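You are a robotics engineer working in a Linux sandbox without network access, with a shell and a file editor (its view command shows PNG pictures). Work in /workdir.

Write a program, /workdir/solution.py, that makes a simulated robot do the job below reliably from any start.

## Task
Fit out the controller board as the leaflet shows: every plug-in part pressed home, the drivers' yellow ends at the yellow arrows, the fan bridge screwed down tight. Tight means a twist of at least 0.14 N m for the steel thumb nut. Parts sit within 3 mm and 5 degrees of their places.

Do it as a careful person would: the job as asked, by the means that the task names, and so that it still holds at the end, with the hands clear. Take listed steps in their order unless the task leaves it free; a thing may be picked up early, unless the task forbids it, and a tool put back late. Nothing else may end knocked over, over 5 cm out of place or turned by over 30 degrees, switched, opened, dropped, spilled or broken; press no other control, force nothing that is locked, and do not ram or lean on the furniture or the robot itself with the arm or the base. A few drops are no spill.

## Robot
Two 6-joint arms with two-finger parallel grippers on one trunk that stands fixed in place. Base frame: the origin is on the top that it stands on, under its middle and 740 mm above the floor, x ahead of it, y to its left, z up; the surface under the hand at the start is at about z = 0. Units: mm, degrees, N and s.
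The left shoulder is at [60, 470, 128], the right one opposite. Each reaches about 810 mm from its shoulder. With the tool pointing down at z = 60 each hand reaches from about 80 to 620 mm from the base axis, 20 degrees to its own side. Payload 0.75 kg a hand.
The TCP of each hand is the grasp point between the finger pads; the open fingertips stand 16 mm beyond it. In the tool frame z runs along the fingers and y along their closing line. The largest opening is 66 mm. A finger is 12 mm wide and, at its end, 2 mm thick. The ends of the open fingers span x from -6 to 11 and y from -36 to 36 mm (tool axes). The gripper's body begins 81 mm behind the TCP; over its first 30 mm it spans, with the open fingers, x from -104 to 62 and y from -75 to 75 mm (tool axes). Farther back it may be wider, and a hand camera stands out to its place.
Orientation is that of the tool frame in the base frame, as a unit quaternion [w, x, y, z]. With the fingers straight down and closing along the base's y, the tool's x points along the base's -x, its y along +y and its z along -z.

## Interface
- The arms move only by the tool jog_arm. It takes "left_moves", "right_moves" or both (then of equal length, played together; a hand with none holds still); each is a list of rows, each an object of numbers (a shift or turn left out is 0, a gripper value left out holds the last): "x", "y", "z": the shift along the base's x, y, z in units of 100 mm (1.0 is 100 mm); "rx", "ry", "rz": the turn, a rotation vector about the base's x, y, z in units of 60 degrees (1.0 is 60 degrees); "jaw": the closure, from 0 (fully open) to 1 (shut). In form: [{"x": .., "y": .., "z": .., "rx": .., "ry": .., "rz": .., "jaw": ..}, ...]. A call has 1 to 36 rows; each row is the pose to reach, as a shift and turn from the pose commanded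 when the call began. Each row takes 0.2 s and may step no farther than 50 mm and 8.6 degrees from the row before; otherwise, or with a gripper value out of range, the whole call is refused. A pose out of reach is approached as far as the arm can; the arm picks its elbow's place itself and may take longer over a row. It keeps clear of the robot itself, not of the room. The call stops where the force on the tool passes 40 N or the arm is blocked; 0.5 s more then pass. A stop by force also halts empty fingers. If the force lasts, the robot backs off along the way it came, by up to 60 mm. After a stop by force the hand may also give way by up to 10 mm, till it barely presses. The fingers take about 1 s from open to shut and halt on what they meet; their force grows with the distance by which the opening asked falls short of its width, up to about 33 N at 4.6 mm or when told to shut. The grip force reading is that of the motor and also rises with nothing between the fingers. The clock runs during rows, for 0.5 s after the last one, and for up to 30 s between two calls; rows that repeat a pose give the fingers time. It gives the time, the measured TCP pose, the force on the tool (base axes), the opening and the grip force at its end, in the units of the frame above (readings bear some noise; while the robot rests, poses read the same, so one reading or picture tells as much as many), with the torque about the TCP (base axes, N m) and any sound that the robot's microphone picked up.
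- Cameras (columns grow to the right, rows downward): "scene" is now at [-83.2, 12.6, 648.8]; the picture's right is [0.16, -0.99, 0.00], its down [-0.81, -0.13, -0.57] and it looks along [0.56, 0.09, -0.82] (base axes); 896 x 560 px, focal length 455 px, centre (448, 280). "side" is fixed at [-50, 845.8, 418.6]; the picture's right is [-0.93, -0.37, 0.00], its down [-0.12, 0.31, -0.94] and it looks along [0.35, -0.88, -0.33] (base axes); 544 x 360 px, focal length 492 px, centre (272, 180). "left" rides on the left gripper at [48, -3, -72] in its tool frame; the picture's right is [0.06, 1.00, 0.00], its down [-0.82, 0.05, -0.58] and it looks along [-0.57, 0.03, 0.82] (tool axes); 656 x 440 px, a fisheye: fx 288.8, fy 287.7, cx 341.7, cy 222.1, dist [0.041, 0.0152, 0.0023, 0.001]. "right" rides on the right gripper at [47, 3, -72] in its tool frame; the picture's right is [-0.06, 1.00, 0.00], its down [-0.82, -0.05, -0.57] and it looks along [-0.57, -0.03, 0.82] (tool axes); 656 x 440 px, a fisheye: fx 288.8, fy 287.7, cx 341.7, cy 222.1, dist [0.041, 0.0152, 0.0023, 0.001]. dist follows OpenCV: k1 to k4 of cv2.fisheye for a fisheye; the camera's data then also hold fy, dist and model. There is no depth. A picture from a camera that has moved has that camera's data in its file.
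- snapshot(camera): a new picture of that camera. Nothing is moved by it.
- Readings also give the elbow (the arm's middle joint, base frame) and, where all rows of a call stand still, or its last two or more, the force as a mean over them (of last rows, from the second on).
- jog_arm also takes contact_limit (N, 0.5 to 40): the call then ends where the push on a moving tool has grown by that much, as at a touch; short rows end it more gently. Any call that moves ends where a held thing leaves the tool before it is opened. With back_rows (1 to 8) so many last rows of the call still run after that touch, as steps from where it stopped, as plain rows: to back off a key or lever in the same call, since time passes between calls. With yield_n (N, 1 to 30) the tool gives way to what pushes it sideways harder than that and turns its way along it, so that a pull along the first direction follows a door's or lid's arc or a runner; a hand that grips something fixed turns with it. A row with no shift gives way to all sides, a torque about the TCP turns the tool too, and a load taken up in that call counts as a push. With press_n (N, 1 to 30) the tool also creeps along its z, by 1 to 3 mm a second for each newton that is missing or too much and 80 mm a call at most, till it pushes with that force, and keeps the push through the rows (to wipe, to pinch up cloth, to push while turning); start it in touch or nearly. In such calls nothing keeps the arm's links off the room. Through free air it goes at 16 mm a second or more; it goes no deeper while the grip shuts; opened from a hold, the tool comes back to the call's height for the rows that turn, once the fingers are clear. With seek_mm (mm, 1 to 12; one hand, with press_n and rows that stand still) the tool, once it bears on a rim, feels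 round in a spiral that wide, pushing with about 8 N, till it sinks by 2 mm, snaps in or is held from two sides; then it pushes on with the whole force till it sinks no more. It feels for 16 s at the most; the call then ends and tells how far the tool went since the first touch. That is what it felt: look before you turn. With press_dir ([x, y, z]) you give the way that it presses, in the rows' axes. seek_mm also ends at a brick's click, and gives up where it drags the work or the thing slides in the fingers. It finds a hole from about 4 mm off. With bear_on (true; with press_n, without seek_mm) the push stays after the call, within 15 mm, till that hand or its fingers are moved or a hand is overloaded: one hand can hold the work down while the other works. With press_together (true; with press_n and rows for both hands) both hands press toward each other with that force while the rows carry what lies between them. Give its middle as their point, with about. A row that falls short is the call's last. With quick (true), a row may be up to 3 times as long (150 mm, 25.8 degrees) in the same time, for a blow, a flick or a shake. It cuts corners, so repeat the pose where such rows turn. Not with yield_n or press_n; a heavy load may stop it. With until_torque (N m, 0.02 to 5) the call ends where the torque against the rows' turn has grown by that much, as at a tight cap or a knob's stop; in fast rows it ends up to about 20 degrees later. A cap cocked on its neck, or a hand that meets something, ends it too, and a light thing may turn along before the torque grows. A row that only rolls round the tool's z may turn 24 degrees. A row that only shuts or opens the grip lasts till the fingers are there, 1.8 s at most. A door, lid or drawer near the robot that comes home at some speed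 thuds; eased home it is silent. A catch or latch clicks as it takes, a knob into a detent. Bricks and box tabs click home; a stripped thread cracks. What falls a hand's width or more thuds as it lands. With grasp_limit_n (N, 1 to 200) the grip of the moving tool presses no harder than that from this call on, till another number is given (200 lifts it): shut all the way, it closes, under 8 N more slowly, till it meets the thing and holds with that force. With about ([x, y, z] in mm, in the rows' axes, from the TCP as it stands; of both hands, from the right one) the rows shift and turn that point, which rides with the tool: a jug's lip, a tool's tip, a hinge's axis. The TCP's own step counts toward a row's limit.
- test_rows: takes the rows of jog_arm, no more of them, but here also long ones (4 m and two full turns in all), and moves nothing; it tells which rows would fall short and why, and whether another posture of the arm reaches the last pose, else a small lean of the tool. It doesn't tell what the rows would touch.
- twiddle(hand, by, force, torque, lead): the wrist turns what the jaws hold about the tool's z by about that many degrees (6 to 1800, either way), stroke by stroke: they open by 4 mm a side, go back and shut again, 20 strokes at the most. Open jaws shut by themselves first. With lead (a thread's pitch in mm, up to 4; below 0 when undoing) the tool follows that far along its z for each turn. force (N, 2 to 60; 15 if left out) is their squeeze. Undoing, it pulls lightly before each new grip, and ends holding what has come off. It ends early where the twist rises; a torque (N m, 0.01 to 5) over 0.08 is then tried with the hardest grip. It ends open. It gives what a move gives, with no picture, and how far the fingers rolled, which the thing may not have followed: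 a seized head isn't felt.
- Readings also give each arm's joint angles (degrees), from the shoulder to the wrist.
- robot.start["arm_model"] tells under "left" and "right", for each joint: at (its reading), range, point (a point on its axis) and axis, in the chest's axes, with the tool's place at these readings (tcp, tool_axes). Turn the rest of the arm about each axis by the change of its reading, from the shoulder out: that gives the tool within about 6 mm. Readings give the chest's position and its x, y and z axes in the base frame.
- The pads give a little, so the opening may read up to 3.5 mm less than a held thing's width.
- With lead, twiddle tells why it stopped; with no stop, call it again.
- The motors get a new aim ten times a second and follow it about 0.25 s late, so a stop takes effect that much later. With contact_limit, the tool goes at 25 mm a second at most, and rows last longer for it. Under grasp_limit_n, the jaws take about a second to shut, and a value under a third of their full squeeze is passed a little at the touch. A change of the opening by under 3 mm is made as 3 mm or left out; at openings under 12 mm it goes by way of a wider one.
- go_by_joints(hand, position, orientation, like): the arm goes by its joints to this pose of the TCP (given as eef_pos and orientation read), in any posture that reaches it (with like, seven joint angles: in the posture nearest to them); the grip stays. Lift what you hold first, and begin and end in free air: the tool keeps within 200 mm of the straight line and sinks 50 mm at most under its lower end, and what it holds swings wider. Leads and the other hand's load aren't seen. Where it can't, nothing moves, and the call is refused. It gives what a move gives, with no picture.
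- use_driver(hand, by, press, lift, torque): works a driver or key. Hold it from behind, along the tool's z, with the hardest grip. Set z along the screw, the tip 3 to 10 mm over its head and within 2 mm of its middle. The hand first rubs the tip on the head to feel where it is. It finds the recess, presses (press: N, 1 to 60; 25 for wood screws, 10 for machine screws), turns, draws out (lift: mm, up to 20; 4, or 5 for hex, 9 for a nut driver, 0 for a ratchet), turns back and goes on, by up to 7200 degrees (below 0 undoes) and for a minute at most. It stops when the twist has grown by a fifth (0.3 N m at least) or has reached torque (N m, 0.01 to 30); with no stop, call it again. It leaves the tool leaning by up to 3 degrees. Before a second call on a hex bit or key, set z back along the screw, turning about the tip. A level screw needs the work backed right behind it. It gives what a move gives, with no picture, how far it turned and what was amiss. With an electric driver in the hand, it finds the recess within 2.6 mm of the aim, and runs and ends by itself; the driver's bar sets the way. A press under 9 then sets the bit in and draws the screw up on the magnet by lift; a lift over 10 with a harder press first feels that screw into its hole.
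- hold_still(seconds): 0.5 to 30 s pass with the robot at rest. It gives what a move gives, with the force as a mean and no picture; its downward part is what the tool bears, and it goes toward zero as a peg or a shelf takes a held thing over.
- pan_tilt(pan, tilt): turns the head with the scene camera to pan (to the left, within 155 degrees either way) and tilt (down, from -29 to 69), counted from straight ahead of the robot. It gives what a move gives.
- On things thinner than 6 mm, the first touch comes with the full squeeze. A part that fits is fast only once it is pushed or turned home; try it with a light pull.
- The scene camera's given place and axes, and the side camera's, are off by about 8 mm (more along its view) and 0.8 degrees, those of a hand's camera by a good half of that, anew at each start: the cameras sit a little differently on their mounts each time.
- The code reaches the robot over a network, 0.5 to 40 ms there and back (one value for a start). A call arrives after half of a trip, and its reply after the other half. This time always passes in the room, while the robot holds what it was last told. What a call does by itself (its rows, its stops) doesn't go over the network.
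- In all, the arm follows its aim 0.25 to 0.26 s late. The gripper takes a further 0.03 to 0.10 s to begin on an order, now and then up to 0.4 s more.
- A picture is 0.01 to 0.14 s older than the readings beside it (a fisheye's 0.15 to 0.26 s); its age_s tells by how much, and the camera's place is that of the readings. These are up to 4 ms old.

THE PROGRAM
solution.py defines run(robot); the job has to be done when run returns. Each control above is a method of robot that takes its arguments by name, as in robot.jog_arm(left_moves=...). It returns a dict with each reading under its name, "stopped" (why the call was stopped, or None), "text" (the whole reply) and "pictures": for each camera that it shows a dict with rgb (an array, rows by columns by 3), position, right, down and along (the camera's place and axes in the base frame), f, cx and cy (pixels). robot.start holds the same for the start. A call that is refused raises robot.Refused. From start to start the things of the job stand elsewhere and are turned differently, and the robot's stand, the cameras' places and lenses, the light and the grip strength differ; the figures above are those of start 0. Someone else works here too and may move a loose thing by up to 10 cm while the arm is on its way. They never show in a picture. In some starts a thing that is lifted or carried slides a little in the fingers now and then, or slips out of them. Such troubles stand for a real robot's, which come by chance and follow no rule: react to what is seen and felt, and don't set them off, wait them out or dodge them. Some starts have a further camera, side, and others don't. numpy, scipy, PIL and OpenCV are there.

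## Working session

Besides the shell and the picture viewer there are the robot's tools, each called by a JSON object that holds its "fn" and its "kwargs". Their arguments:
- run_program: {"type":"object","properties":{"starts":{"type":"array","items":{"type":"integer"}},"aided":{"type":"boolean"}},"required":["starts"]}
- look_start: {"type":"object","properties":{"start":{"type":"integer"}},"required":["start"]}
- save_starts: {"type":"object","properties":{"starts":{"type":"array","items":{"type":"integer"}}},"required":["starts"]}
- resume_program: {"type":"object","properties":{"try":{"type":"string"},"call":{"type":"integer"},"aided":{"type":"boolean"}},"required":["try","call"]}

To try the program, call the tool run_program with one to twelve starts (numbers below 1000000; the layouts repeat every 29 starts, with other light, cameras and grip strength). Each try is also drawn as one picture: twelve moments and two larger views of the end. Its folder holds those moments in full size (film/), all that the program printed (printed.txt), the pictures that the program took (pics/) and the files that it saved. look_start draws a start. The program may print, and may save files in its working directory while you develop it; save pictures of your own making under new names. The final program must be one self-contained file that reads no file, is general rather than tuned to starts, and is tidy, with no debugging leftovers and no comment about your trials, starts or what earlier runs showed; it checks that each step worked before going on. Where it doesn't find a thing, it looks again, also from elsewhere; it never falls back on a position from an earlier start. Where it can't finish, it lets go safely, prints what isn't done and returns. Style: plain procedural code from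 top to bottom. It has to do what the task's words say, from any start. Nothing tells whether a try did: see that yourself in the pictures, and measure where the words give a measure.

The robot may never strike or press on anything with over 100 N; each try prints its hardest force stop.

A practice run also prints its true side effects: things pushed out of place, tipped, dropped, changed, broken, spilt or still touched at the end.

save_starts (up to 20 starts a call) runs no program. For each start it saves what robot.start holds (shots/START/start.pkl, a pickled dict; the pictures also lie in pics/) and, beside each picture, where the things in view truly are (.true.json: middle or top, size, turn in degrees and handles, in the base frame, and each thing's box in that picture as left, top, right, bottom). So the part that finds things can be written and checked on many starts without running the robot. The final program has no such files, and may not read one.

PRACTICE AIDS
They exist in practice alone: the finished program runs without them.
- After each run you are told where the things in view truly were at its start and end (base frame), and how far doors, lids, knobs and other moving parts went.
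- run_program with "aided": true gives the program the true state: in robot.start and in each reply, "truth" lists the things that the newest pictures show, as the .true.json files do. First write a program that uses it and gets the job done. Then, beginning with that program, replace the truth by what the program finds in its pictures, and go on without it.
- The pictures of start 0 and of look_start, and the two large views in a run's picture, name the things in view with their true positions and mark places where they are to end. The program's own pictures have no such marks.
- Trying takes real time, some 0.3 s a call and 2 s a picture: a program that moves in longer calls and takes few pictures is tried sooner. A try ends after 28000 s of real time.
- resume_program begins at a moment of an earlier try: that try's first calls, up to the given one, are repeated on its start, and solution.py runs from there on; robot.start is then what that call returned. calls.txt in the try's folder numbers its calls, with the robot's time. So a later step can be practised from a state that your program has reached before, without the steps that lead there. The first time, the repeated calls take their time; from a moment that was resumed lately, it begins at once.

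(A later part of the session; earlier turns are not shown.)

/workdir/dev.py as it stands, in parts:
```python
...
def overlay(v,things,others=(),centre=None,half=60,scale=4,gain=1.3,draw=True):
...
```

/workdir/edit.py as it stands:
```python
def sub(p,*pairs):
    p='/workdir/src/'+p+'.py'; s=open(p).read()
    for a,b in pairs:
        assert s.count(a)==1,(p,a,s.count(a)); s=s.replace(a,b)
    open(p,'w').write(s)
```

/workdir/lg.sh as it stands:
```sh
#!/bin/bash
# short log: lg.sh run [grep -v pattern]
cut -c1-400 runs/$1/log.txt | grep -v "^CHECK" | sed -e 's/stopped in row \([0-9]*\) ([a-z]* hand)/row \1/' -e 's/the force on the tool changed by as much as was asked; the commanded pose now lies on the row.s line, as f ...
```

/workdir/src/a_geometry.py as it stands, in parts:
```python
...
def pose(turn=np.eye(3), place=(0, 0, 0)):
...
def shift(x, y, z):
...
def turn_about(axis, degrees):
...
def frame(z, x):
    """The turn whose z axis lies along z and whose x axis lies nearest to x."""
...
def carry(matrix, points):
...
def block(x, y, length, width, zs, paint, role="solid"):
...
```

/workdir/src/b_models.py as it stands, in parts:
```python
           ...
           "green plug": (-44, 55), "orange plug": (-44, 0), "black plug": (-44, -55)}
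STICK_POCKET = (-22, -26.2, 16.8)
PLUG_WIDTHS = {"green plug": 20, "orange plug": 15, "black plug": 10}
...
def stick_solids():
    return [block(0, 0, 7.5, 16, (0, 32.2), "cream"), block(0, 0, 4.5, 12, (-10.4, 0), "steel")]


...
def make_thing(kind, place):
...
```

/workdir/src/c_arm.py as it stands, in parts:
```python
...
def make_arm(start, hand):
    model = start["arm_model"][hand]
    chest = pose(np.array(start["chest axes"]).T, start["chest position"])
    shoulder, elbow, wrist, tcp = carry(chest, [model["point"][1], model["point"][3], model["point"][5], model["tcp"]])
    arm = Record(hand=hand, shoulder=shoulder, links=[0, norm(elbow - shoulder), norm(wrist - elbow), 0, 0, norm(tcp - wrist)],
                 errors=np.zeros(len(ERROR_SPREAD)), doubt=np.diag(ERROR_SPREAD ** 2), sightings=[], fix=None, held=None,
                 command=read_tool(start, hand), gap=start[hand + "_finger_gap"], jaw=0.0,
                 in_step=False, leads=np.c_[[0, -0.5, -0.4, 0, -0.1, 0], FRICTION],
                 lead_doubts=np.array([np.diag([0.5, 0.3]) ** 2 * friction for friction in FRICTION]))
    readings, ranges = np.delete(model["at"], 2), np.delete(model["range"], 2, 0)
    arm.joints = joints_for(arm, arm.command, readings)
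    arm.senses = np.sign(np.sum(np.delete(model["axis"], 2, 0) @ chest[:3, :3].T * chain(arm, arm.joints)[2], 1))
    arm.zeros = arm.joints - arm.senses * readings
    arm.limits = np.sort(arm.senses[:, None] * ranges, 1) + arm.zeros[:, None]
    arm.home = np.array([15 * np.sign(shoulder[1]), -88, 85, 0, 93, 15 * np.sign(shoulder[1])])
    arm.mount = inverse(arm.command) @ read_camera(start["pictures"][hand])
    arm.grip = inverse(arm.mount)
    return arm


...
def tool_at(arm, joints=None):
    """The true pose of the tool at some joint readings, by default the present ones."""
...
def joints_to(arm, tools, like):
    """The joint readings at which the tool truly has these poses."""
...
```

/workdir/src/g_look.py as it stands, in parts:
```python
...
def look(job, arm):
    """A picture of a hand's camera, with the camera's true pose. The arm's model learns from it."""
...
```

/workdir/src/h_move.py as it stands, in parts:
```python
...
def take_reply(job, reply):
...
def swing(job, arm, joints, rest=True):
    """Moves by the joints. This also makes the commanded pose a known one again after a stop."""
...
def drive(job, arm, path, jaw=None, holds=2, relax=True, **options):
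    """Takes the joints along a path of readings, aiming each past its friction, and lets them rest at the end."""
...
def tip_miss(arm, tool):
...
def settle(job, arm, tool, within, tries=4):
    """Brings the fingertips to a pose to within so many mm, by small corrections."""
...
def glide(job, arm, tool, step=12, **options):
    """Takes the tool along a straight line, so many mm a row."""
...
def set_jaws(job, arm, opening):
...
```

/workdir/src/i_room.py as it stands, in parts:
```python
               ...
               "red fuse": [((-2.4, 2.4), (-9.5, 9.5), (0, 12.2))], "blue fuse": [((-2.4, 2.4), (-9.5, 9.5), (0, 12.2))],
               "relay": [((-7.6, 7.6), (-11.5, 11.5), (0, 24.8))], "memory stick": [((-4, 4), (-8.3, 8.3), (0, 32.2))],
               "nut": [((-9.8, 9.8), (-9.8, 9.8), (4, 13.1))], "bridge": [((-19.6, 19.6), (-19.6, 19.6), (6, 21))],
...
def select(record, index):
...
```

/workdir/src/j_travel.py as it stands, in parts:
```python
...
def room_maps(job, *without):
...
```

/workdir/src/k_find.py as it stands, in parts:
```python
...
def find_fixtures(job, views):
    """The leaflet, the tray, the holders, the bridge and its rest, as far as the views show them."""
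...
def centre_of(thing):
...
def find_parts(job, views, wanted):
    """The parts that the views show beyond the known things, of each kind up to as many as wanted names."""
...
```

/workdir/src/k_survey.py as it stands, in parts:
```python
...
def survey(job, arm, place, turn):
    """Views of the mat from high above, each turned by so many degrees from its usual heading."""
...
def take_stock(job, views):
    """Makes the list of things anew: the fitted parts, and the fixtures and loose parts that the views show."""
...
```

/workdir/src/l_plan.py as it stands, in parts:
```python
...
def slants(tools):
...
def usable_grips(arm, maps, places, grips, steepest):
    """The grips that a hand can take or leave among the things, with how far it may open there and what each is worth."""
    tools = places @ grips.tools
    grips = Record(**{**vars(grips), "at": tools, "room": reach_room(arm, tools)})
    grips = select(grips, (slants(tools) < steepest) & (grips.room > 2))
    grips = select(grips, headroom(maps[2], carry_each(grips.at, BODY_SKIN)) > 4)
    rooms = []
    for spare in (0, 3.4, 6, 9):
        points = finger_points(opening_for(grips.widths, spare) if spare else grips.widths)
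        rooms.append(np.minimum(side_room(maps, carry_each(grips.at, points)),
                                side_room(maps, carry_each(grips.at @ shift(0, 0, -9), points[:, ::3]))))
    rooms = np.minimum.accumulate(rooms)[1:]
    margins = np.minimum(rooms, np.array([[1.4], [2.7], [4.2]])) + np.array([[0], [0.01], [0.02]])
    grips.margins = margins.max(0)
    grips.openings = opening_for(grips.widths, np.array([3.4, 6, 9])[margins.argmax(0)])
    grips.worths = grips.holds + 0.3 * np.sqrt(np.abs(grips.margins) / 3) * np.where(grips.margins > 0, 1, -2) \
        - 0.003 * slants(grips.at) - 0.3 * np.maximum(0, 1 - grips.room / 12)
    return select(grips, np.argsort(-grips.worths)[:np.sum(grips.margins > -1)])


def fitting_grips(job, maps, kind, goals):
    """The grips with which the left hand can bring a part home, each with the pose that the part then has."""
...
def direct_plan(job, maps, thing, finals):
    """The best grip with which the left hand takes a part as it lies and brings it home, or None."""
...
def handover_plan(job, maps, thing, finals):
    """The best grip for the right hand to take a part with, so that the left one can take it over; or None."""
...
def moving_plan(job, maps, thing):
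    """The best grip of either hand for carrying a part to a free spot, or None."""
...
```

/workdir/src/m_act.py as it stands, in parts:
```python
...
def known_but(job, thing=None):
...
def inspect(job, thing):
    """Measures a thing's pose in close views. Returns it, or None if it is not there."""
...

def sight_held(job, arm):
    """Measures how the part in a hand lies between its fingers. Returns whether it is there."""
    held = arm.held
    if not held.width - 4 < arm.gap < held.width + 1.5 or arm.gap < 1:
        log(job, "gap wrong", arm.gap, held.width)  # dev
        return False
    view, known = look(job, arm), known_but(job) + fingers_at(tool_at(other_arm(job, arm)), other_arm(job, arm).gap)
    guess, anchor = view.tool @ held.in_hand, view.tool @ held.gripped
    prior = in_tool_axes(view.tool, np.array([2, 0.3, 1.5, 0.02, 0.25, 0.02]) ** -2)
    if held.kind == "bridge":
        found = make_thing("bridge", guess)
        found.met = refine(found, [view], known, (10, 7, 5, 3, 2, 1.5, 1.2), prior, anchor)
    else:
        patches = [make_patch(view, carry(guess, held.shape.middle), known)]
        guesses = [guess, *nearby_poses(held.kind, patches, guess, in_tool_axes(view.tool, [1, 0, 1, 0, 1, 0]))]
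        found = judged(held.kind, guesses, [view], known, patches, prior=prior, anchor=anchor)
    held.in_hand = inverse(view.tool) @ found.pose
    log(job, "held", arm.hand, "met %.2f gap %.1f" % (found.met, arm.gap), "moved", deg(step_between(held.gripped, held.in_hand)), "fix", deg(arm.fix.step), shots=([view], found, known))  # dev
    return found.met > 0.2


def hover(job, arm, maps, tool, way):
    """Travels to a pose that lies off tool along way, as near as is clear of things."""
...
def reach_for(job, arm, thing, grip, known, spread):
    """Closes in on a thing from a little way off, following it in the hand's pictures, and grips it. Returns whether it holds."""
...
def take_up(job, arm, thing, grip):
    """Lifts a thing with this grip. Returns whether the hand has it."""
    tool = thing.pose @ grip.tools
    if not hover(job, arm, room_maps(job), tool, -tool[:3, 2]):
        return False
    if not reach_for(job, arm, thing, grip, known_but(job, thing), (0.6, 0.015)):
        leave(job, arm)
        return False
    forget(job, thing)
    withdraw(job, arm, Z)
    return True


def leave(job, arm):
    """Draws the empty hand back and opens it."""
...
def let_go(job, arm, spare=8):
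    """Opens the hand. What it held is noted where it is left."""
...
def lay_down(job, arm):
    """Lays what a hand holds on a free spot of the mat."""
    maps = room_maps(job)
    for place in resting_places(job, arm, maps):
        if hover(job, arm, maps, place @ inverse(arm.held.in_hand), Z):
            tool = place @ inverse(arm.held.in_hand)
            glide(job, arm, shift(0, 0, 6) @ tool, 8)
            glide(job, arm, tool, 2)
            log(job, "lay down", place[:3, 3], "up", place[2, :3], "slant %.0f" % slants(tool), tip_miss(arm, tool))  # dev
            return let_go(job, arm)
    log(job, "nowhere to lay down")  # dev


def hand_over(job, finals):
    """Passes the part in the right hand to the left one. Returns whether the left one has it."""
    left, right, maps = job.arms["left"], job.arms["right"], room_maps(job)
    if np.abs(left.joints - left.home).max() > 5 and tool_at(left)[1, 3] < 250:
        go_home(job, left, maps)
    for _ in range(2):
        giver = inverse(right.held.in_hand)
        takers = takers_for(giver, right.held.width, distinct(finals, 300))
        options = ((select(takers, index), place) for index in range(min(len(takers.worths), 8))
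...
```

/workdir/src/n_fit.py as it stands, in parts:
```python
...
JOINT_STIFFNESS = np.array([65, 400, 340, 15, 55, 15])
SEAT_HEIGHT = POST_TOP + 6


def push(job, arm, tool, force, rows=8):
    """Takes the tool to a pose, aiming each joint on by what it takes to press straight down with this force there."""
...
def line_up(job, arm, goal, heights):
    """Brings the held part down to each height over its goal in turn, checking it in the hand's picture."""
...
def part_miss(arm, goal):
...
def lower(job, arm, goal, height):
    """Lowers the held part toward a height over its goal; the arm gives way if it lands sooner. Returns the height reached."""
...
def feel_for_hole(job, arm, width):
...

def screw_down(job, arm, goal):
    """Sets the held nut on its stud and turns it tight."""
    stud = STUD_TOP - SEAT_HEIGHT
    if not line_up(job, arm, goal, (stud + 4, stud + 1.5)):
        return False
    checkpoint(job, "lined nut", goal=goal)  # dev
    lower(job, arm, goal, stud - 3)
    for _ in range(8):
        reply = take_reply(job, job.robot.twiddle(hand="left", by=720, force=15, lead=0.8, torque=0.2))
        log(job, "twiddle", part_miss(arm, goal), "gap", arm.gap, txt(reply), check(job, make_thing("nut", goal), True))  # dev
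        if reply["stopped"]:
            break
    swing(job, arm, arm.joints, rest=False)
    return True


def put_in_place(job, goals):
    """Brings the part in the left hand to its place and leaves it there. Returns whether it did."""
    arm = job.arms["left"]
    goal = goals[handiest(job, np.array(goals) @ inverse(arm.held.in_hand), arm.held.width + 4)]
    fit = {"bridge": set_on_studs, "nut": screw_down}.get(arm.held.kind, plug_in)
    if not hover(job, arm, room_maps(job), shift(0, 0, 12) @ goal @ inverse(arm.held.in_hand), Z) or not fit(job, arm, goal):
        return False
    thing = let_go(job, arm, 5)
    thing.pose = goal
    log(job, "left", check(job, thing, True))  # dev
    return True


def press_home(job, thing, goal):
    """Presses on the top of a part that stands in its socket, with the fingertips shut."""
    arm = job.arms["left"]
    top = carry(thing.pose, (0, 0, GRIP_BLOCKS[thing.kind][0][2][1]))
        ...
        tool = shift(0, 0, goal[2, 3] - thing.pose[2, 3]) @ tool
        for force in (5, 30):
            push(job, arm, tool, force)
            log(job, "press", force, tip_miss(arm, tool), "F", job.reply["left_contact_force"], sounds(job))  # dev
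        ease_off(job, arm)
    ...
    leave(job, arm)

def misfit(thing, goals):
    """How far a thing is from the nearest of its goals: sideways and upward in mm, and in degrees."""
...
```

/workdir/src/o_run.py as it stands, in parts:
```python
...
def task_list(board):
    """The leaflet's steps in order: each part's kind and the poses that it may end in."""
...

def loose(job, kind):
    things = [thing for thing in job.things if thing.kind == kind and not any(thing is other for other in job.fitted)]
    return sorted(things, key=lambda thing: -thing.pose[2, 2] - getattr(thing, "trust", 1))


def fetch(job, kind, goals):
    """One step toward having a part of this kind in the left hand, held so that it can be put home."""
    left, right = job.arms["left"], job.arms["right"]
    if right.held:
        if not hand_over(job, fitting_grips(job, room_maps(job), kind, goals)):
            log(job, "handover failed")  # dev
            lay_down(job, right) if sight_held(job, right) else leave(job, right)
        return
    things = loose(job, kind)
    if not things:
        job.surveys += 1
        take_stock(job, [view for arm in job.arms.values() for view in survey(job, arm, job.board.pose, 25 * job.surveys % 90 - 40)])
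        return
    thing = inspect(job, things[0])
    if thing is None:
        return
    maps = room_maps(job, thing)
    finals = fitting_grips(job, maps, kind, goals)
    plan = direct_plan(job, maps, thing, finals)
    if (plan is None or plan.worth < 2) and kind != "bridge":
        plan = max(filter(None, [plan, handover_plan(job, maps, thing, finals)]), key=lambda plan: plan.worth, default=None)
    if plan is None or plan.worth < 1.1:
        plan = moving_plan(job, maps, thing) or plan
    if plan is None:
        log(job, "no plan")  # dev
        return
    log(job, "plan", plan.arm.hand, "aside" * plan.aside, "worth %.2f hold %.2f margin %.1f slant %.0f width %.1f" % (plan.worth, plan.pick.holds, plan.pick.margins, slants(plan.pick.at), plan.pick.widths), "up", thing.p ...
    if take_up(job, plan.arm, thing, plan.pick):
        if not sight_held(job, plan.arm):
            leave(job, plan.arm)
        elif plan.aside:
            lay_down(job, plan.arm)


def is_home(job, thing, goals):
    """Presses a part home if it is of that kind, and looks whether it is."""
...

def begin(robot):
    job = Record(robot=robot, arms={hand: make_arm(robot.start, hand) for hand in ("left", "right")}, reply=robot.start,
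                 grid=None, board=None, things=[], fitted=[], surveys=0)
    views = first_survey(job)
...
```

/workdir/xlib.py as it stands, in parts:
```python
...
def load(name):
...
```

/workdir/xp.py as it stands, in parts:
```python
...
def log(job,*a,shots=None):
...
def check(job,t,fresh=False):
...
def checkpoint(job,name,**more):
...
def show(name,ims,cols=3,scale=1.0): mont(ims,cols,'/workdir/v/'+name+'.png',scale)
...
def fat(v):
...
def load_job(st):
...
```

```bash
cd /workdir; ./lg.sh 022_start8 "lined\|lowered\|reach \|at grip" 150 | head -70
```

```text
56/62/38 stock [('red fuse', 0.6, 'ok'), ('driver', 0.56, 'ok'), ('green plug', 0.5, 'ok'), ('orange plug', 0.5, 'ok'), ('driver', 0.43, 'ok'), ('driv
56/62/38 === task memory stick 
94/71/39 inspect memory stick trust 0.05 met 0.37 ok #1
94/71/40 plan left worth 2.59 hold 1.00 margin 3.0 slant 3 width 8.0 up [ 0.05 -0.01 1. ] 
113/84/41 shut 6.8 of 8.0 
115/86/42 held left met 0.83 gap 6.8 moved [ 0.3 0.1 -1.6 -0.7 -0.6 1.1] fix [ 0.1 0. -0.2 -0. 0. 0. ] #4
117/89/42 held left met 0.97 gap 6.8 moved [ 0.9 -0.1 -3.4 -0.5 -1.8 1.4] fix [-0.1 -0.1 -0.2 -0. -0. 0. ] #5
124/94/42 held left met 1.10 gap 6.8 moved [ 0.8 -0.1 -3.4 -0.6 -1.6 1.9] fix [-0.3 -0.1 -0.2 -0. -0.1 -0. ] #6
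149/100/43 stop left None [4.4, -9.1, 7.9] 
149/101/43 seek [] 
149/101/43 sought [-1.59 3.21 11.19] 
151/103/43 held left met 1.00 gap 6.8 moved [ 2. -0. -2.3 -0.6 5. 2. ] fix [-0.1 -0.2 -0.1 -0. -0. -0. ] #7
154/106/43 held left met 1.00 gap 6.8 moved [ 2.1 -0.1 -3.2 -0.6 2.3 1.1] fix [-0.1 0.1 -0.1 -0. -0.1 -0. ] #8
165/112/43 push 10 [-0.17 0.93 2.6 ] F [-0.2, -0.3, 19.0] gap 6.8 
168/113/43 push 20 [-0.21 1.06 2.53] F [2.5, -2.6, 28.6] gap 6.8 
172/118/43 left true [279.0, 100.0, 35.0] yaw -89.0 tilt 1, off [-0.3 -0.2 -2.1] tilt 0 
183/126/44 press 5 [-0.03 0.53 2.44] F [-0.7, 1.6, 13.6] 
186/127/44 press 30 [0.11 1.21 2.63] F [3.5, -0.8, 34.9] 
187/128/44 eased [-0.21 0.93 2.44] F [1.8, -4.3, 0.8] 
198/139/45 inspect memory stick trust 0.50 met 1.38 ok #9
198/140/45 SEAT memory stick aside 0.2 up 0.8 turn 1.8 true [279.0, 100.0, 35.0] yaw -88.0 tilt 0, off [-0.2 -0.4 -1.3] tilt 0 
198/140/45 done True 
198/140/45 === task blue fuse 
210/150/45 inspect blue fuse trust -0.05 met 0.06 true [126.0, 17.0, 3.0] yaw -160.0 tilt 90, off [ 1.6 105.3 7.4] tilt 87 #10
261/206/72 stock [('memory stick', 0.5, 'ok'), ('red fuse', 0.62, 'ok'), ('green plug', 0.54, 'ok'), ('orange plug', 0.53, 'ok'), ('driver', 0.5, 'ok'
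296/212/77 inspect blue fuse trust 0.50 met 0.75 ok #11
296/212/79 plan left aside worth 1.11 hold 0.81 margin 3.0 slant 1 width 19.0 up [-1. -0. -0.02] 
314/223/80 shut 17.9 of 19.0 
316/225/80 held left met 0.73 gap 17.9 moved [ 0.2 0. -0. -0.4 -0.1 -0.3] fix [ 0.1 -0. 0.3 0. 0.1 0. ] #14
322/229/81 lay down [160. 25.3 2.3] up [-1. 0. 0.] slant 0 [-0.78 0.07 0.16] 
339/243/84 inspect blue fuse trust 0.57 met 0.82 ok #15
339/243/86 plan left aside worth 1.11 hold 0.81 margin 3.0 slant 0 width 19.0 up [-1. -0. -0.] 
359/256/87 shut 17.9 of 19.0 
361/258/87 held left met 0.76 gap 17.9 moved [ 0.3 0. -0.1 -0.3 0.7 -0.2] fix [-0.1 0.2 0.1 -0.1 0.1 0.1] #18
366/262/87 lay down [160. 25.3 2.41] up [-1. 0. 0.] slant 1 [-0.73 1.11 0.56] 
384/276/90 inspect blue fuse trust 0.54 met 0.79 ok #19
384/276/92 plan right worth 1.71 hold 0.71 margin 3.0 slant 1 width 19.0 up [ 1. -0.01 -0. ] 
400/287/92 shut 17.9 of 19.0 
401/289/93 held right met 0.70 gap 17.9 moved [-0.8 -0. 0.6 0.4 -0.4 -0.5] fix [ 0.3 0. -0.4 0. 0.1 0. ] #22
401/289/94 handover failed 
401/290/94 held right met 0.69 gap 17.9 moved [-0.8 -0. 0.6 0.5 -0.8 -0.4] fix [ 0.1 -0.1 -0.2 -0. 0.1 0. ] #23
408/294/94 lay down [160. 25.3 2.3] up [1. 0. 0.] slant 1 [-0.14 -1.58 -0.95] 
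422/306/96 inspect blue fuse trust 0.52 met 0.77 ok #24
422/306/98 plan right worth 1.70 hold 0.71 margin 3.0 slant 1 width 19.0 up [ 1. 0.01 -0. ] 
438/317/98 shut 17.9 of 19.0 
440/319/98 held right met 0.70 gap 17.9 moved [-0.6 -0. 0.9 0.2 -0.1 -0. ] fix [ 0.1 -0.1 -0.1 -0. 0.1 0.1] #27
440/319/100 handover failed 
440/320/100 held right met 0.70 gap 17.9 moved [-0.6 -0. 0.9 0.1 -0.1 0. ] fix [ 0.1 -0.1 -0.1 -0. 0. -0. ] #28
447/324/100 lay down [160. 25.3 2.3] up [1. 0. 0.] slant 0 [ 0.15 -0.58 -0.31] 
461/336/102 inspect blue fuse trust 0.54 met 0.79 ok #29
461/336/104 plan right worth 1.71 hold 0.71 margin 3.0 slant 0 width 19.0 up [ 1. -0. -0.] 
477/347/104 shut 17.9 of 19.0 
478/349/104 held right met 0.69 gap 17.9 moved [-0.2 0. 0.9 -0. -0.8 0. ] fix [ 0.3 0.2 -0.2 -0. 0. -0. ] #32
478/349/106 handover failed 
478/350/106 held right met 0.70 gap 17.9 moved [-0.2 0. 0.8 0. -0.5 -0. ] fix [ 0.2 0.2 -0.1 -0. 0. -0. ] #33
485/354/106 lay down [160. 25.3 2.3] up [1. 0. 0.] slant 1 [-0.18 0.1 -0.82] 
500/366/108 inspect blue fuse trust 0.54 met 0.79 ok #34
500/366/110 plan right worth 1.71 hold 0.71 margin 3.0 slant 1 width 19.0 up [ 1. -0. -0.01] 
512/374/110 stop right row 7: CONTACT [-0.9, -2.7, -0.7] 
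516/378/110 shut 17.9 of 19.0 
518/380/110 held right met 0.69 gap 17.9 moved [-0.9 0. 1. 0.3 -0.2 -0.2] fix [ 0.1 -0. 0.1 -0. 0. 0. ] #37
518/380/111 handover failed 
518/381/112 held right met 0.70 gap 17.9 moved [-0.9 0. 1. 0.4 0. -0.2] fix [ 0.1 -0. 0. -0. 0.1 0. ] #38
524/385/112 lay down [160. 25.3 2.3] up [1. 0. 0.] slant 0 [ 0.11 1.11 -0.56] 
528/388/112 done False 
528/388/112 === task green plug 
537/397/113 inspect green plug trust 0.38 met 0.63 ok #39
537/397/115 plan left aside worth 1.29 hold 0.99 margin 3.0 slant 1 width 20.0 up [-1. 0. 0.01] 
557/410/116 shut 19.2 of 20.0 
559/412/117 held left met 0.63 gap 19.2 moved [-0.5 0.1 1.5 -0.1 0. -0.1] fix [ 0.3 -0. 0.1 0. 0. 0. ] #42
```

```bash
cd /workdir; ls runs/022_start8/film | head -30; python3 -c "
import json,glob
for f in sorted(glob.glob('shots/0/pics/*true.json'))[:1]:
    d=json.load(open(f)); 
    for o in (d if isinstance(d,list) else d.get('things',d)): print(str(o)[:260])
"; python3 -c "
from PIL import Image; im=Image.open('/workdir/runs/022_start8/film.png'); print(im.size)"
```

```text
00_0s.png
01_31s.png
02_53s.png
03_120s.png
04_188s.png
05_233s.png
06_339s.png
07_421s.png
08_578s.png
09_799s.png
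10_889s.png
11_1017s.png
{'name': 'fan bridge', 'centre': [429.0, 150.0, 23.0], 'size': [184.0, 44.0, 21.0], 'yaw': -89.0, 'tilt': 0, 'foot_top_z': [12.0, 33.0], 'box': [236, 174, 255, 201]}
{'name': 'stepper driver', 'centre': [298.0, 346.0, 14.0], 'size': [15.0, 20.0, 23.0], 'yaw': -98.0, 'tilt': 96, 'foot_top_z': [5.0, 22.0], 'box': [309, 88, 328, 106]}
{'name': 'stepper driver', 'centre': [275.0, 280.0, 8.0], 'size': [15.0, 20.0, 23.0], 'yaw': -161.0, 'tilt': 96, 'foot_top_z': [-1.0, 16.0], 'box': [260, 70, 280, 91]}
{'name': 'stepper driver', 'centre': [380.0, 398.0, 12.0], 'size': [15.0, 20.0, 23.0], 'yaw': 53.0, 'tilt': 96, 'foot_top_z': [-1.0, 24.0], 'box': [345, 145, 368, 166]}
{'name': 'stepper driver', 'centre': [369.0, 265.0, 12.0], 'size': [15.0, 20.0, 23.0], 'yaw': -160.0, 'tilt': 180, 'foot_top_z': [0.0, 23.0], 'box': [253, 141, 272, 158]}
{'name': 'red fuse', 'centre': [90.0, 152.0, 3.0], 'size': [19.0, 5.0, 19.0], 'yaw': -57.0, 'tilt': 90, 'foot_top_z': [0.0, 5.0], 'box': [158, -55, 184, -30]}
{'name': 'blue fuse', 'centre': [235.0, -28.0, 3.0], 'size': [19.0, 5.0, 19.0], 'yaw': -123.0, 'tilt': 90, 'foot_top_z': [0.0, 5.0], 'box': [77, 71, 93, 91]}
{'name': 'grey relay', 'centre': [196.0, 174.0, 12.0], 'size': [23.0, 16.0, 33.0], 'yaw': 133.0, 'tilt': 82, 'foot_top_z': [-1.0, 25.0], 'box': [171, 15, 206, 50]}
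{'name': 'memory stick', 'centre': [349.0, -62.0, 28.0], 'size': [17.0, 8.0, 43.0], 'yaw': -74.0, 'tilt': 0, 'foot_top_z': [7.0, 50.0], 'box': [67, 150, 87, 164]}
{'name': 'green terminal plug', 'centre': [192.0, 109.0, 6.0], 'size': [20.0, 12.0, 22.0], 'yaw': 38.0, 'tilt': 90, 'foot_top_z': [0.0, 12.0], 'box': [134, 23, 161, 51]}
{'name': 'orange terminal plug', 'centre': [85.0, 38.0, 6.0], 'size': [15.0, 12.0, 22.0], 'yaw': -32.0, 'tilt': 90, 'foot_top_z': [0.0, 12.0], 'box': [86, -41, 115, -11]}
{'name': 'black terminal plug', 'centre': [384.0, 23.0, 11.0], 'size': [10.0, 12.0, 22.0], 'yaw': 121.0, 'tilt': 90, 'foot_top_z': [6.0, 16.0], 'box': [122, 160, 132, 175]}
{'name': 'steel thumb nut', 'centre': [209.0, 351.0, 13.0], 'size': [20.0, 20.0, 13.0], 'yaw': -161.0, 'tilt': 0, 'foot_top_z': [6.0, 19.0], 'box': [313, 20, 331, 37]}
{'name': 'steel thumb nut', 'centre': [383.0, 322.0, 7.0], 'size': [20.0, 20.0, 13.0], 'yaw': -32.0, 'tilt': 9, 'foot_top_z': [-1.0, 16.0], 'box': [296, 149, 310, 164]}
{'name': 'driver holder', 'centre': [290.0, 348.0, 6.0], 'size': [100.0, 170.0, 12.0], 'yaw': -90.0, 'tilt': 0, 'foot_top_z': [0.0, 12.0], 'box': [273, 26, 362, 151]}
{'name': 'red scrap tray', 'centre': [295.0, 472.0, 12.0], 'size': [100.0, 170.0, 24.0], 'yaw': -90.0, 'tilt': 0, 'foot_top_z': [0.0, 24.0], 'box': [370, 29, 470, 161]}
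(1280, 1000)
```

View /workdir/runs/022_start8/film.png

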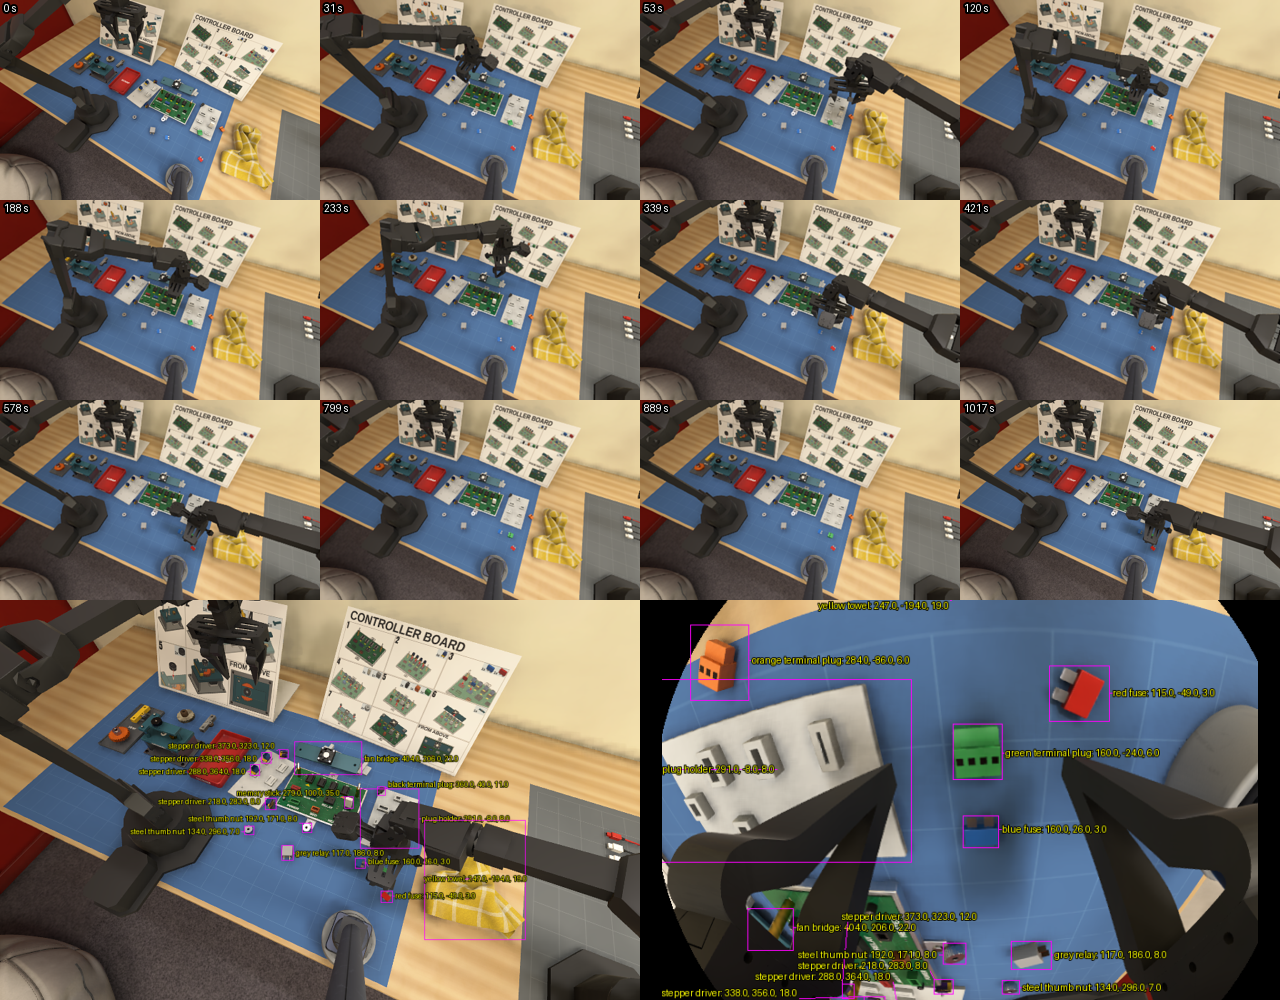

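```bash
cd /workdir; cat > t40.py <<'EOF'
from xp import *
ims=[]
for run,n in (('022_start8',9),):
    V,(kind,p),K=pickle.load(open(f'runs/{run}/shots/{n:03d}.pkl','rb'))
    t=make_thing(kind,p); known=[make_thing(k,q) for k,q in K]
    for v in V:
        v=fat(v); c=carry(p,(0,0,8))
        ims.append(overlay(v,[t],known,c,50,4,1.6,draw=False)); ims.append(overlay(v,[t,known[0]],known,c,50,4,1.6))
show('stick',ims[0::2]+ims[1::2],3)
EOF
timeout 120 python3 t40.py
```

```text
(no output)
```

View /workdir/v/stick.png

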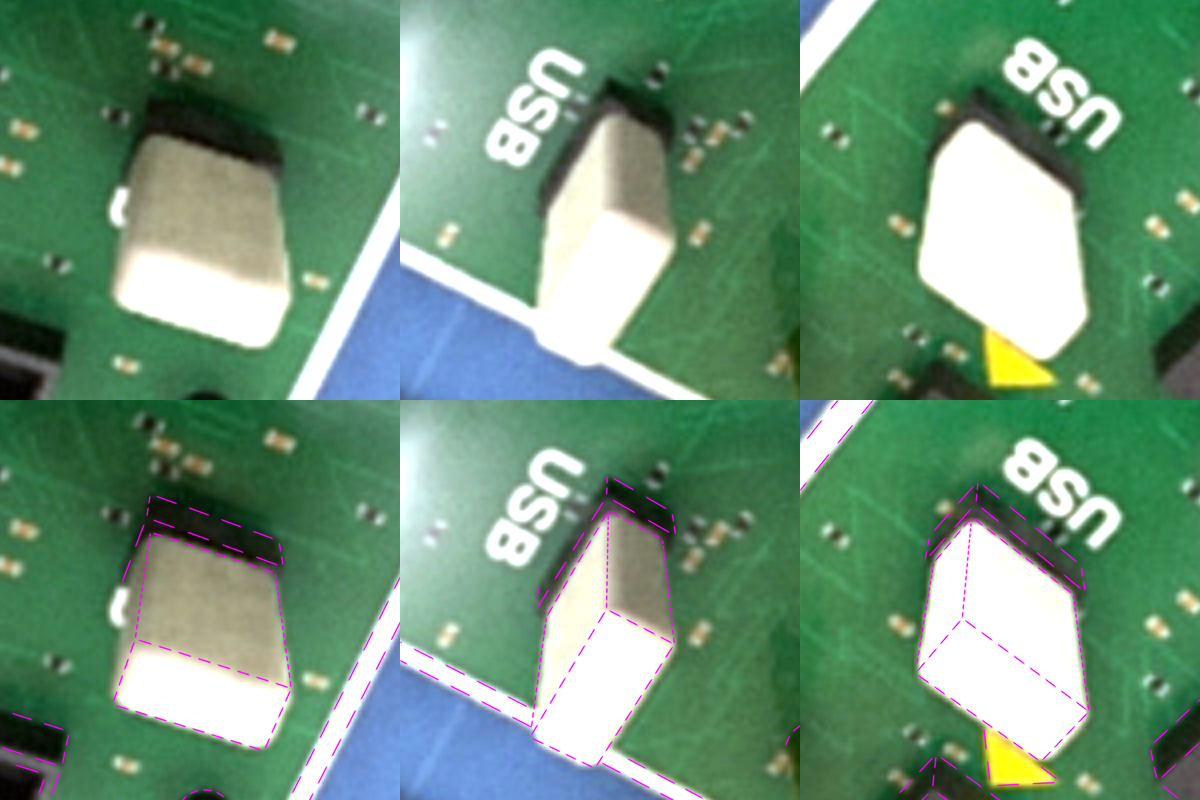

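```bash
cd /workdir; cat > e50.py <<'EOF'
from edit import sub
s=open('/workdir/src/n_fit.py').read()
a=s.index('def screw_down'); b=s.index('def put_in_place')
s=s[:a]+'''def set_on_stud(job, arm, goal):
    """Slides the held nut over its stud down to the thread. Returns whether it is there."""
    stud = STUD_TOP - SEAT_HEIGHT
    for _ in range(3):
        if not line_up(job, arm, goal, (stud + 4, stud + 1.5)):
            return False
        checkpoint(job, "lined nut", goal=goal)  # dev
        if lower(job, arm, goal, stud - 4) > stud - 2:
            feel_for_hole(job, arm, 3)
            log(job, "sought", part_miss(arm, goal))  # dev
        if part_miss(arm, goal)[2] < stud - 2 and lower(job, arm, goal, 3.5) < stud - 4.5:
            return True
        glide(job, arm, shift(0, 0, stud + 5) @ goal @ inverse(arm.held.in_hand), 3)
    return False


def spin(job, arm, axis):
    """One stroke that turns the tool clockwise about an upright axis, bearing down a little. It ends where the twist rises."""
    first, path = tool_at(arm), [arm.joints]
    for angle in np.linspace(0, STROKE, 35)[1:]:
        screw = pose(turn_about(-Z, angle), -Z * (THREAD_PITCH * angle / 360 + min(1, angle / 45)))
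        path.append(joints_to(arm, shift(*axis) @ screw @ shift(*-axis) @ first, path[-1]))
    return drive(job, arm, path[1:], holds=0, until_torque=0.1)


def tighten(job, seat):
    """Turns the nut on a stud down, stroke by stroke, and then tight. Returns whether it took the full twist down there."""
    arm, turned, seated, tight = job.arms["left"], 0, False, False
    tool = pose(frame(-Z, X), seat[:3, 3] + (6.5 + TIP[2]) * Z)
    tool = tool @ pose(turn_about(Z, joints_to(arm, tool, UPRIGHT_WRIST)[5] - STROKE / 2))
    set_jaws(job, arm, 29)
    if not hover(job, arm, room_maps(job), tool, Z):
        return False
    for height in (16, 0):
        look(job, arm)
        glide(job, arm, shift(0, 0, height) @ tool, 6)
    look(job, arm)
    for _ in range(16):
        settle(job, arm, tool, 0.5, 3)
        set_jaws(job, arm, 0)
        if not 15 < arm.gap < 21:
            break
        if seated:
            reply = take_reply(job, job.robot.twiddle(hand="left", by=60, force=30, lead=THREAD_PITCH, torque=TIGHT_TWIST))
            swing(job, arm, arm.joints, rest=False)
            seated, tight = False, "torque" in (reply["stopped"] or "")
            log(job, "twiddle", reply["stopped"], tip_miss(arm, tool), check(job, make_thing("nut", seat), True))  # dev
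        else:
            first = arm.joints[5]
            seated = bool(spin(job, arm, seat[:3, 3])["stopped"])
            turned += first - arm.joints[5]
            log(job, "stroke %.0f" % turned, seated, carry(tool_at(arm), Z * TIP[2]) - seat[:3, 3], "gap", arm.gap, "q", arm.joints.round())  # dev
        if tight:
            break
        set_jaws(job, arm, 28)
        swing(job, arm, joints_to(arm, tool, arm.joints))
    set_jaws(job, arm, 29)
    leave(job, arm)
    return tight


'''+s[b:]
open('/workdir/src/n_fit.py','w').write(s)
sub('n_fit',('SEAT_HEIGHT = POST_TOP + 6\n','SEAT_HEIGHT = POST_TOP + 6\nTHREAD_PITCH, STROKE, TIGHT_TWIST = 0.8, 275, 0.22\n'),
 ('"nut": screw_down}','"nut": set_on_stud}'),
 ('''    if not hover(job, arm, room_maps(job), shift(0, 0, 12) @ goal @ inverse(arm.held.in_hand), Z) or not fit(job, arm, goal):
        return False
''','''    tool = goal @ inverse(arm.held.in_hand)
    if not hover(job, arm, room_maps(job), shift(0, 0, 12) @ tool, Z) or not fit(job, arm, goal):
        arm.failures.append(tool)
        return False
'''),
 ('def press_home(job, thing, goal):','def press_home(job, thing, goal, force):'),
 ('''        for force in (5, 30):
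            push(job, arm, tool, force)
            log(job, "press", force,''','''        for newtons in (5, force):
            push(job, arm, tool, newtons)
            log(job, "press", newtons,'''))
sub('c_arm',('sightings=[], fix=None, held=None,','sightings=[], fix=None, held=None, failures=[],'))
sub('l_plan',('''    return select(grips, np.argsort(-grips.worths)[:np.sum(grips.margins > -1)])
''','''    for tool in arm.failures:
        grips.worths -= 0.25 * (norm(grips.at[:, :3, 3] - tool[:3, 3], axis=1) < 7) * (np.sum(grips.at[:, :3, :3] * tool[:3, :3], (1, 2)) > 2.8)
    return select(grips, np.argsort(-grips.worths)[:np.sum(grips.margins > -1)])
'''))
sub('b_models',('block(0, 0, 7.5, 16, (0, 32.2), "cream"), block(0, 0, 4.5, 12, (-10.4, 0), "steel")','block(0, 0, 7.5, 16, (0.8, 33), "cream"), block(0, 0, 4.5, 12, (-9.6, 0.8), "steel")'),
 ('STICK_POCKET = (-22, -26.2, 16.8)','STICK_POCKET = (-22, -26.2, 16)'))
sub('i_room',('((-4, 4), (-8.3, 8.3), (0, 32.2))','((-4, 4), (-8.3, 8.3), (0.8, 33.8))'))
sub('m_act',('''    if not reach_for(job, arm, thing, grip, known_but(job, thing), (0.6, 0.015)):
        leave(job, arm)
        return False
''','''    if not reach_for(job, arm, thing, grip, known_but(job, thing), (0.6, 0.015)):
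        leave(job, arm)
        return False
'''),
('''def hand_over(job, finals):''','''def put_away(job, arm):
    """Lays down what a hand holds. If that has slipped out, the things have to be looked for again."""
    if not sight_held(job, arm) and not still_holds(arm):
        job.stale = True
        leave(job, arm)
    else:
        lay_down(job, arm)


def hand_over(job, finals):'''),
('''def sight_held(job, arm):''','''def still_holds(arm):
    return arm.gap > 1.5


def sight_held(job, arm):'''))
s=open('/workdir/src/o_run.py').read()
a=s.index('def loose'); b=s.index('def begin')
s=s[:a]+'''def loose(job, kind):
    """The parts of a kind that are not fitted yet: first those that stand upright and have given no trouble."""
    things = [thing for thing in job.things if thing.kind == kind and not any(thing is other for other in job.fitted)]
    return sorted(things, key=lambda thing: 3 * sum(norm(centre_of(thing) - spot) < 12 for spot in job.troubles)
                  - thing.pose[2, 2] - getattr(thing, "trust", 1))


def look_again(job):
    job.surveys += 1
    turn = 25 * job.surveys % 90 - 40
    take_stock(job, [view for arm in job.arms.values() for view in survey(job, arm, job.board.pose, turn)])
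    job.stale = False


def best_plan(job, thing, goals):
    """How to take a part: straight to its place, by way of the right hand, or first to a free spot. None if there is no way."""
    maps = room_maps(job, thing)
    finals = fitting_grips(job, maps, thing.kind, goals)
    plan = direct_plan(job, maps, thing, finals)
    if (plan is None or plan.worth < 2) and thing.kind != "bridge":
        plan = max(filter(None, [plan, handover_plan(job, maps, thing, finals)]), key=lambda plan: plan.worth, default=None)
    if plan is None or (plan.worth < 1.1 and not any(norm(centre_of(thing) - spot) < 12 for spot in job.free_spots)):
        plan = moving_plan(job, maps, thing) or plan
    return plan


def fetch(job, kind, goals):
    """One step toward having a part of this kind in the left hand, held so that it can be put home."""
    right = job.arms["right"]
    if right.held:
        if not hand_over(job, fitting_grips(job, room_maps(job), kind, goals)):
            log(job, "handover failed")  # dev
            put_away(job, right)
        return
    if job.stale or not loose(job, kind):
        look_again(job)
        return
    thing = inspect(job, loose(job, kind)[0])
    if thing is None:
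        job.stale = True
        return
    plan = best_plan(job, thing, goals)
    if plan is None:
        log(job, "no plan")  # dev
        checkpoint(job, "no plan", thing=thing)  # dev
        job.troubles.append(centre_of(thing))
        return
    log(job, "plan", plan.arm.hand, "aside" * plan.aside, "worth %.2f hold %.2f margin %.1f slant %.0f width %.1f" % (plan.worth, plan.pick.holds, plan.pick.margins, slants(plan.pick.at), plan.pick.widths), "up", thing.pose[2, :3])  # dev
    if not take_up(job, plan.arm, thing, plan.pick):
        log(job, "take failed")  # dev
        job.troubles.append(centre_of(thing))
        plan.arm.failures.append(plan.pick.at)
    elif plan.aside or not sight_held(job, plan.arm):
        put_away(job, plan.arm)


def is_home(job, thing, goals, force):
    """Presses a part home or turns it tight, as its kind needs, and makes sure of it."""
    if thing.kind == "nut":
        return thing if tighten(job, goals[0]) else None
    if thing.kind != "bridge":
        press_home(job, thing, goals[0], force)
    thing = inspect(job, thing)
    if thing is None:
        job.stale = True
        return None
    aside, up, turn = misfit(thing, goals)
    log(job, "SEAT", thing.kind, "aside %.1f up %.1f turn %.1f" % (aside, up, turn), check(job, thing, True))  # dev
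    return thing if aside < 2 and up < 1.3 and turn < 4.5 else None


def do_task(job, kind, goals):
    """Works on one step of the leaflet till it is done. Returns whether it is."""
    left, presses = job.arms["left"], 0
    for _ in range(14):
        placed = [thing for thing in loose(job, kind) if np.all(np.less(misfit(thing, goals), (3, 8, 15)))]
        if left.held:
            presses = 0
            if not put_in_place(job, goals):
                log(job, "put failed")  # dev
                put_away(job, left)
        elif placed and presses < 2:
            thing = is_home(job, placed[0], goals, 30 + 3 * presses)
            presses += 1
            if thing:
                job.fitted.append(thing)
                return True
        else:
            fetch(job, kind, goals)
    for arm in job.arms.values():
        if arm.held:
            put_away(job, arm)
    return False


'''+s[b:].replace('fitted=[], surveys=0)','fitted=[], troubles=[], free_spots=[], surveys=0, stale=False)')
open('/workdir/src/o_run.py','w').write(s)
sub('m_act',('''            return let_go(job, arm)
''','''            job.free_spots.append(centre_of(let_go(job, arm)))
            return
'''))
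EOF
python3 e50.py; cat > t41.py <<'EOF'
from xp import *
import resource
rss=lambda:resource.getrusage(resource.RUSAGE_SELF).ru_maxrss//1024
print('import',rss())
job,V,T,D=load_job(3); print('views',rss())
job.fitted=[]; job.tasks=task_list(job.board.pose)
F=find_fixtures(job,V); print('fixtures',rss()); job.things=F
P=find_parts(job,V,[k for k,_ in job.tasks]); print('parts',rss(),len(P))
job.things+=P
for a in job.arms.values(): a.failures=[]
job.free_spots=[]
for kind,goals in job.tasks[3:12]:
    t=[t for t in P if t.kind==kind][0]; t0=time.time(); p=best_plan(job,t,goals); print(kind,p and (p.arm.hand,p.aside,round(p.worth,2)),'%.1f s'%(time.time()-t0),rss())
EOF
timeout 400 python3 t41.py
```

```text
import 105
views 343
fixtures 355
parts 497 13
driver ('left', False, np.float64(2.49)) 2.8 s 764
blue fuse ('right', False, np.float64(1.64)) 2.5 s 764
red fuse ('left', True, np.float64(0.77)) 1.7 s 764
relay ('right', False, np.float64(2.11)) 2.2 s 764
memory stick ('left', False, np.float64(2.6)) 1.4 s 764
green plug ('right', False, np.float64(1.71)) 2.7 s 764
orange plug ('right', False, np.float64(1.88)) 4.4 s 764
black plug ('right', False, np.float64(1.53)) 9.6 s 764Traceback (most recent call last):
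  File "/workdir/t41.py", line 13, in <module>
    t=[t for t in P if t.kind==kind][0]; t0=time.time(); p=best_plan(job,t,goals); print(kind,p and (p.arm.hand,p.aside,round(p.worth,2)),'%.1f s'%(time.time()-t0),rss())
      ~~~~~~~~~~~~~~~~~~~~~~~~~~~~~~^^^
IndexError: list index out of range
```

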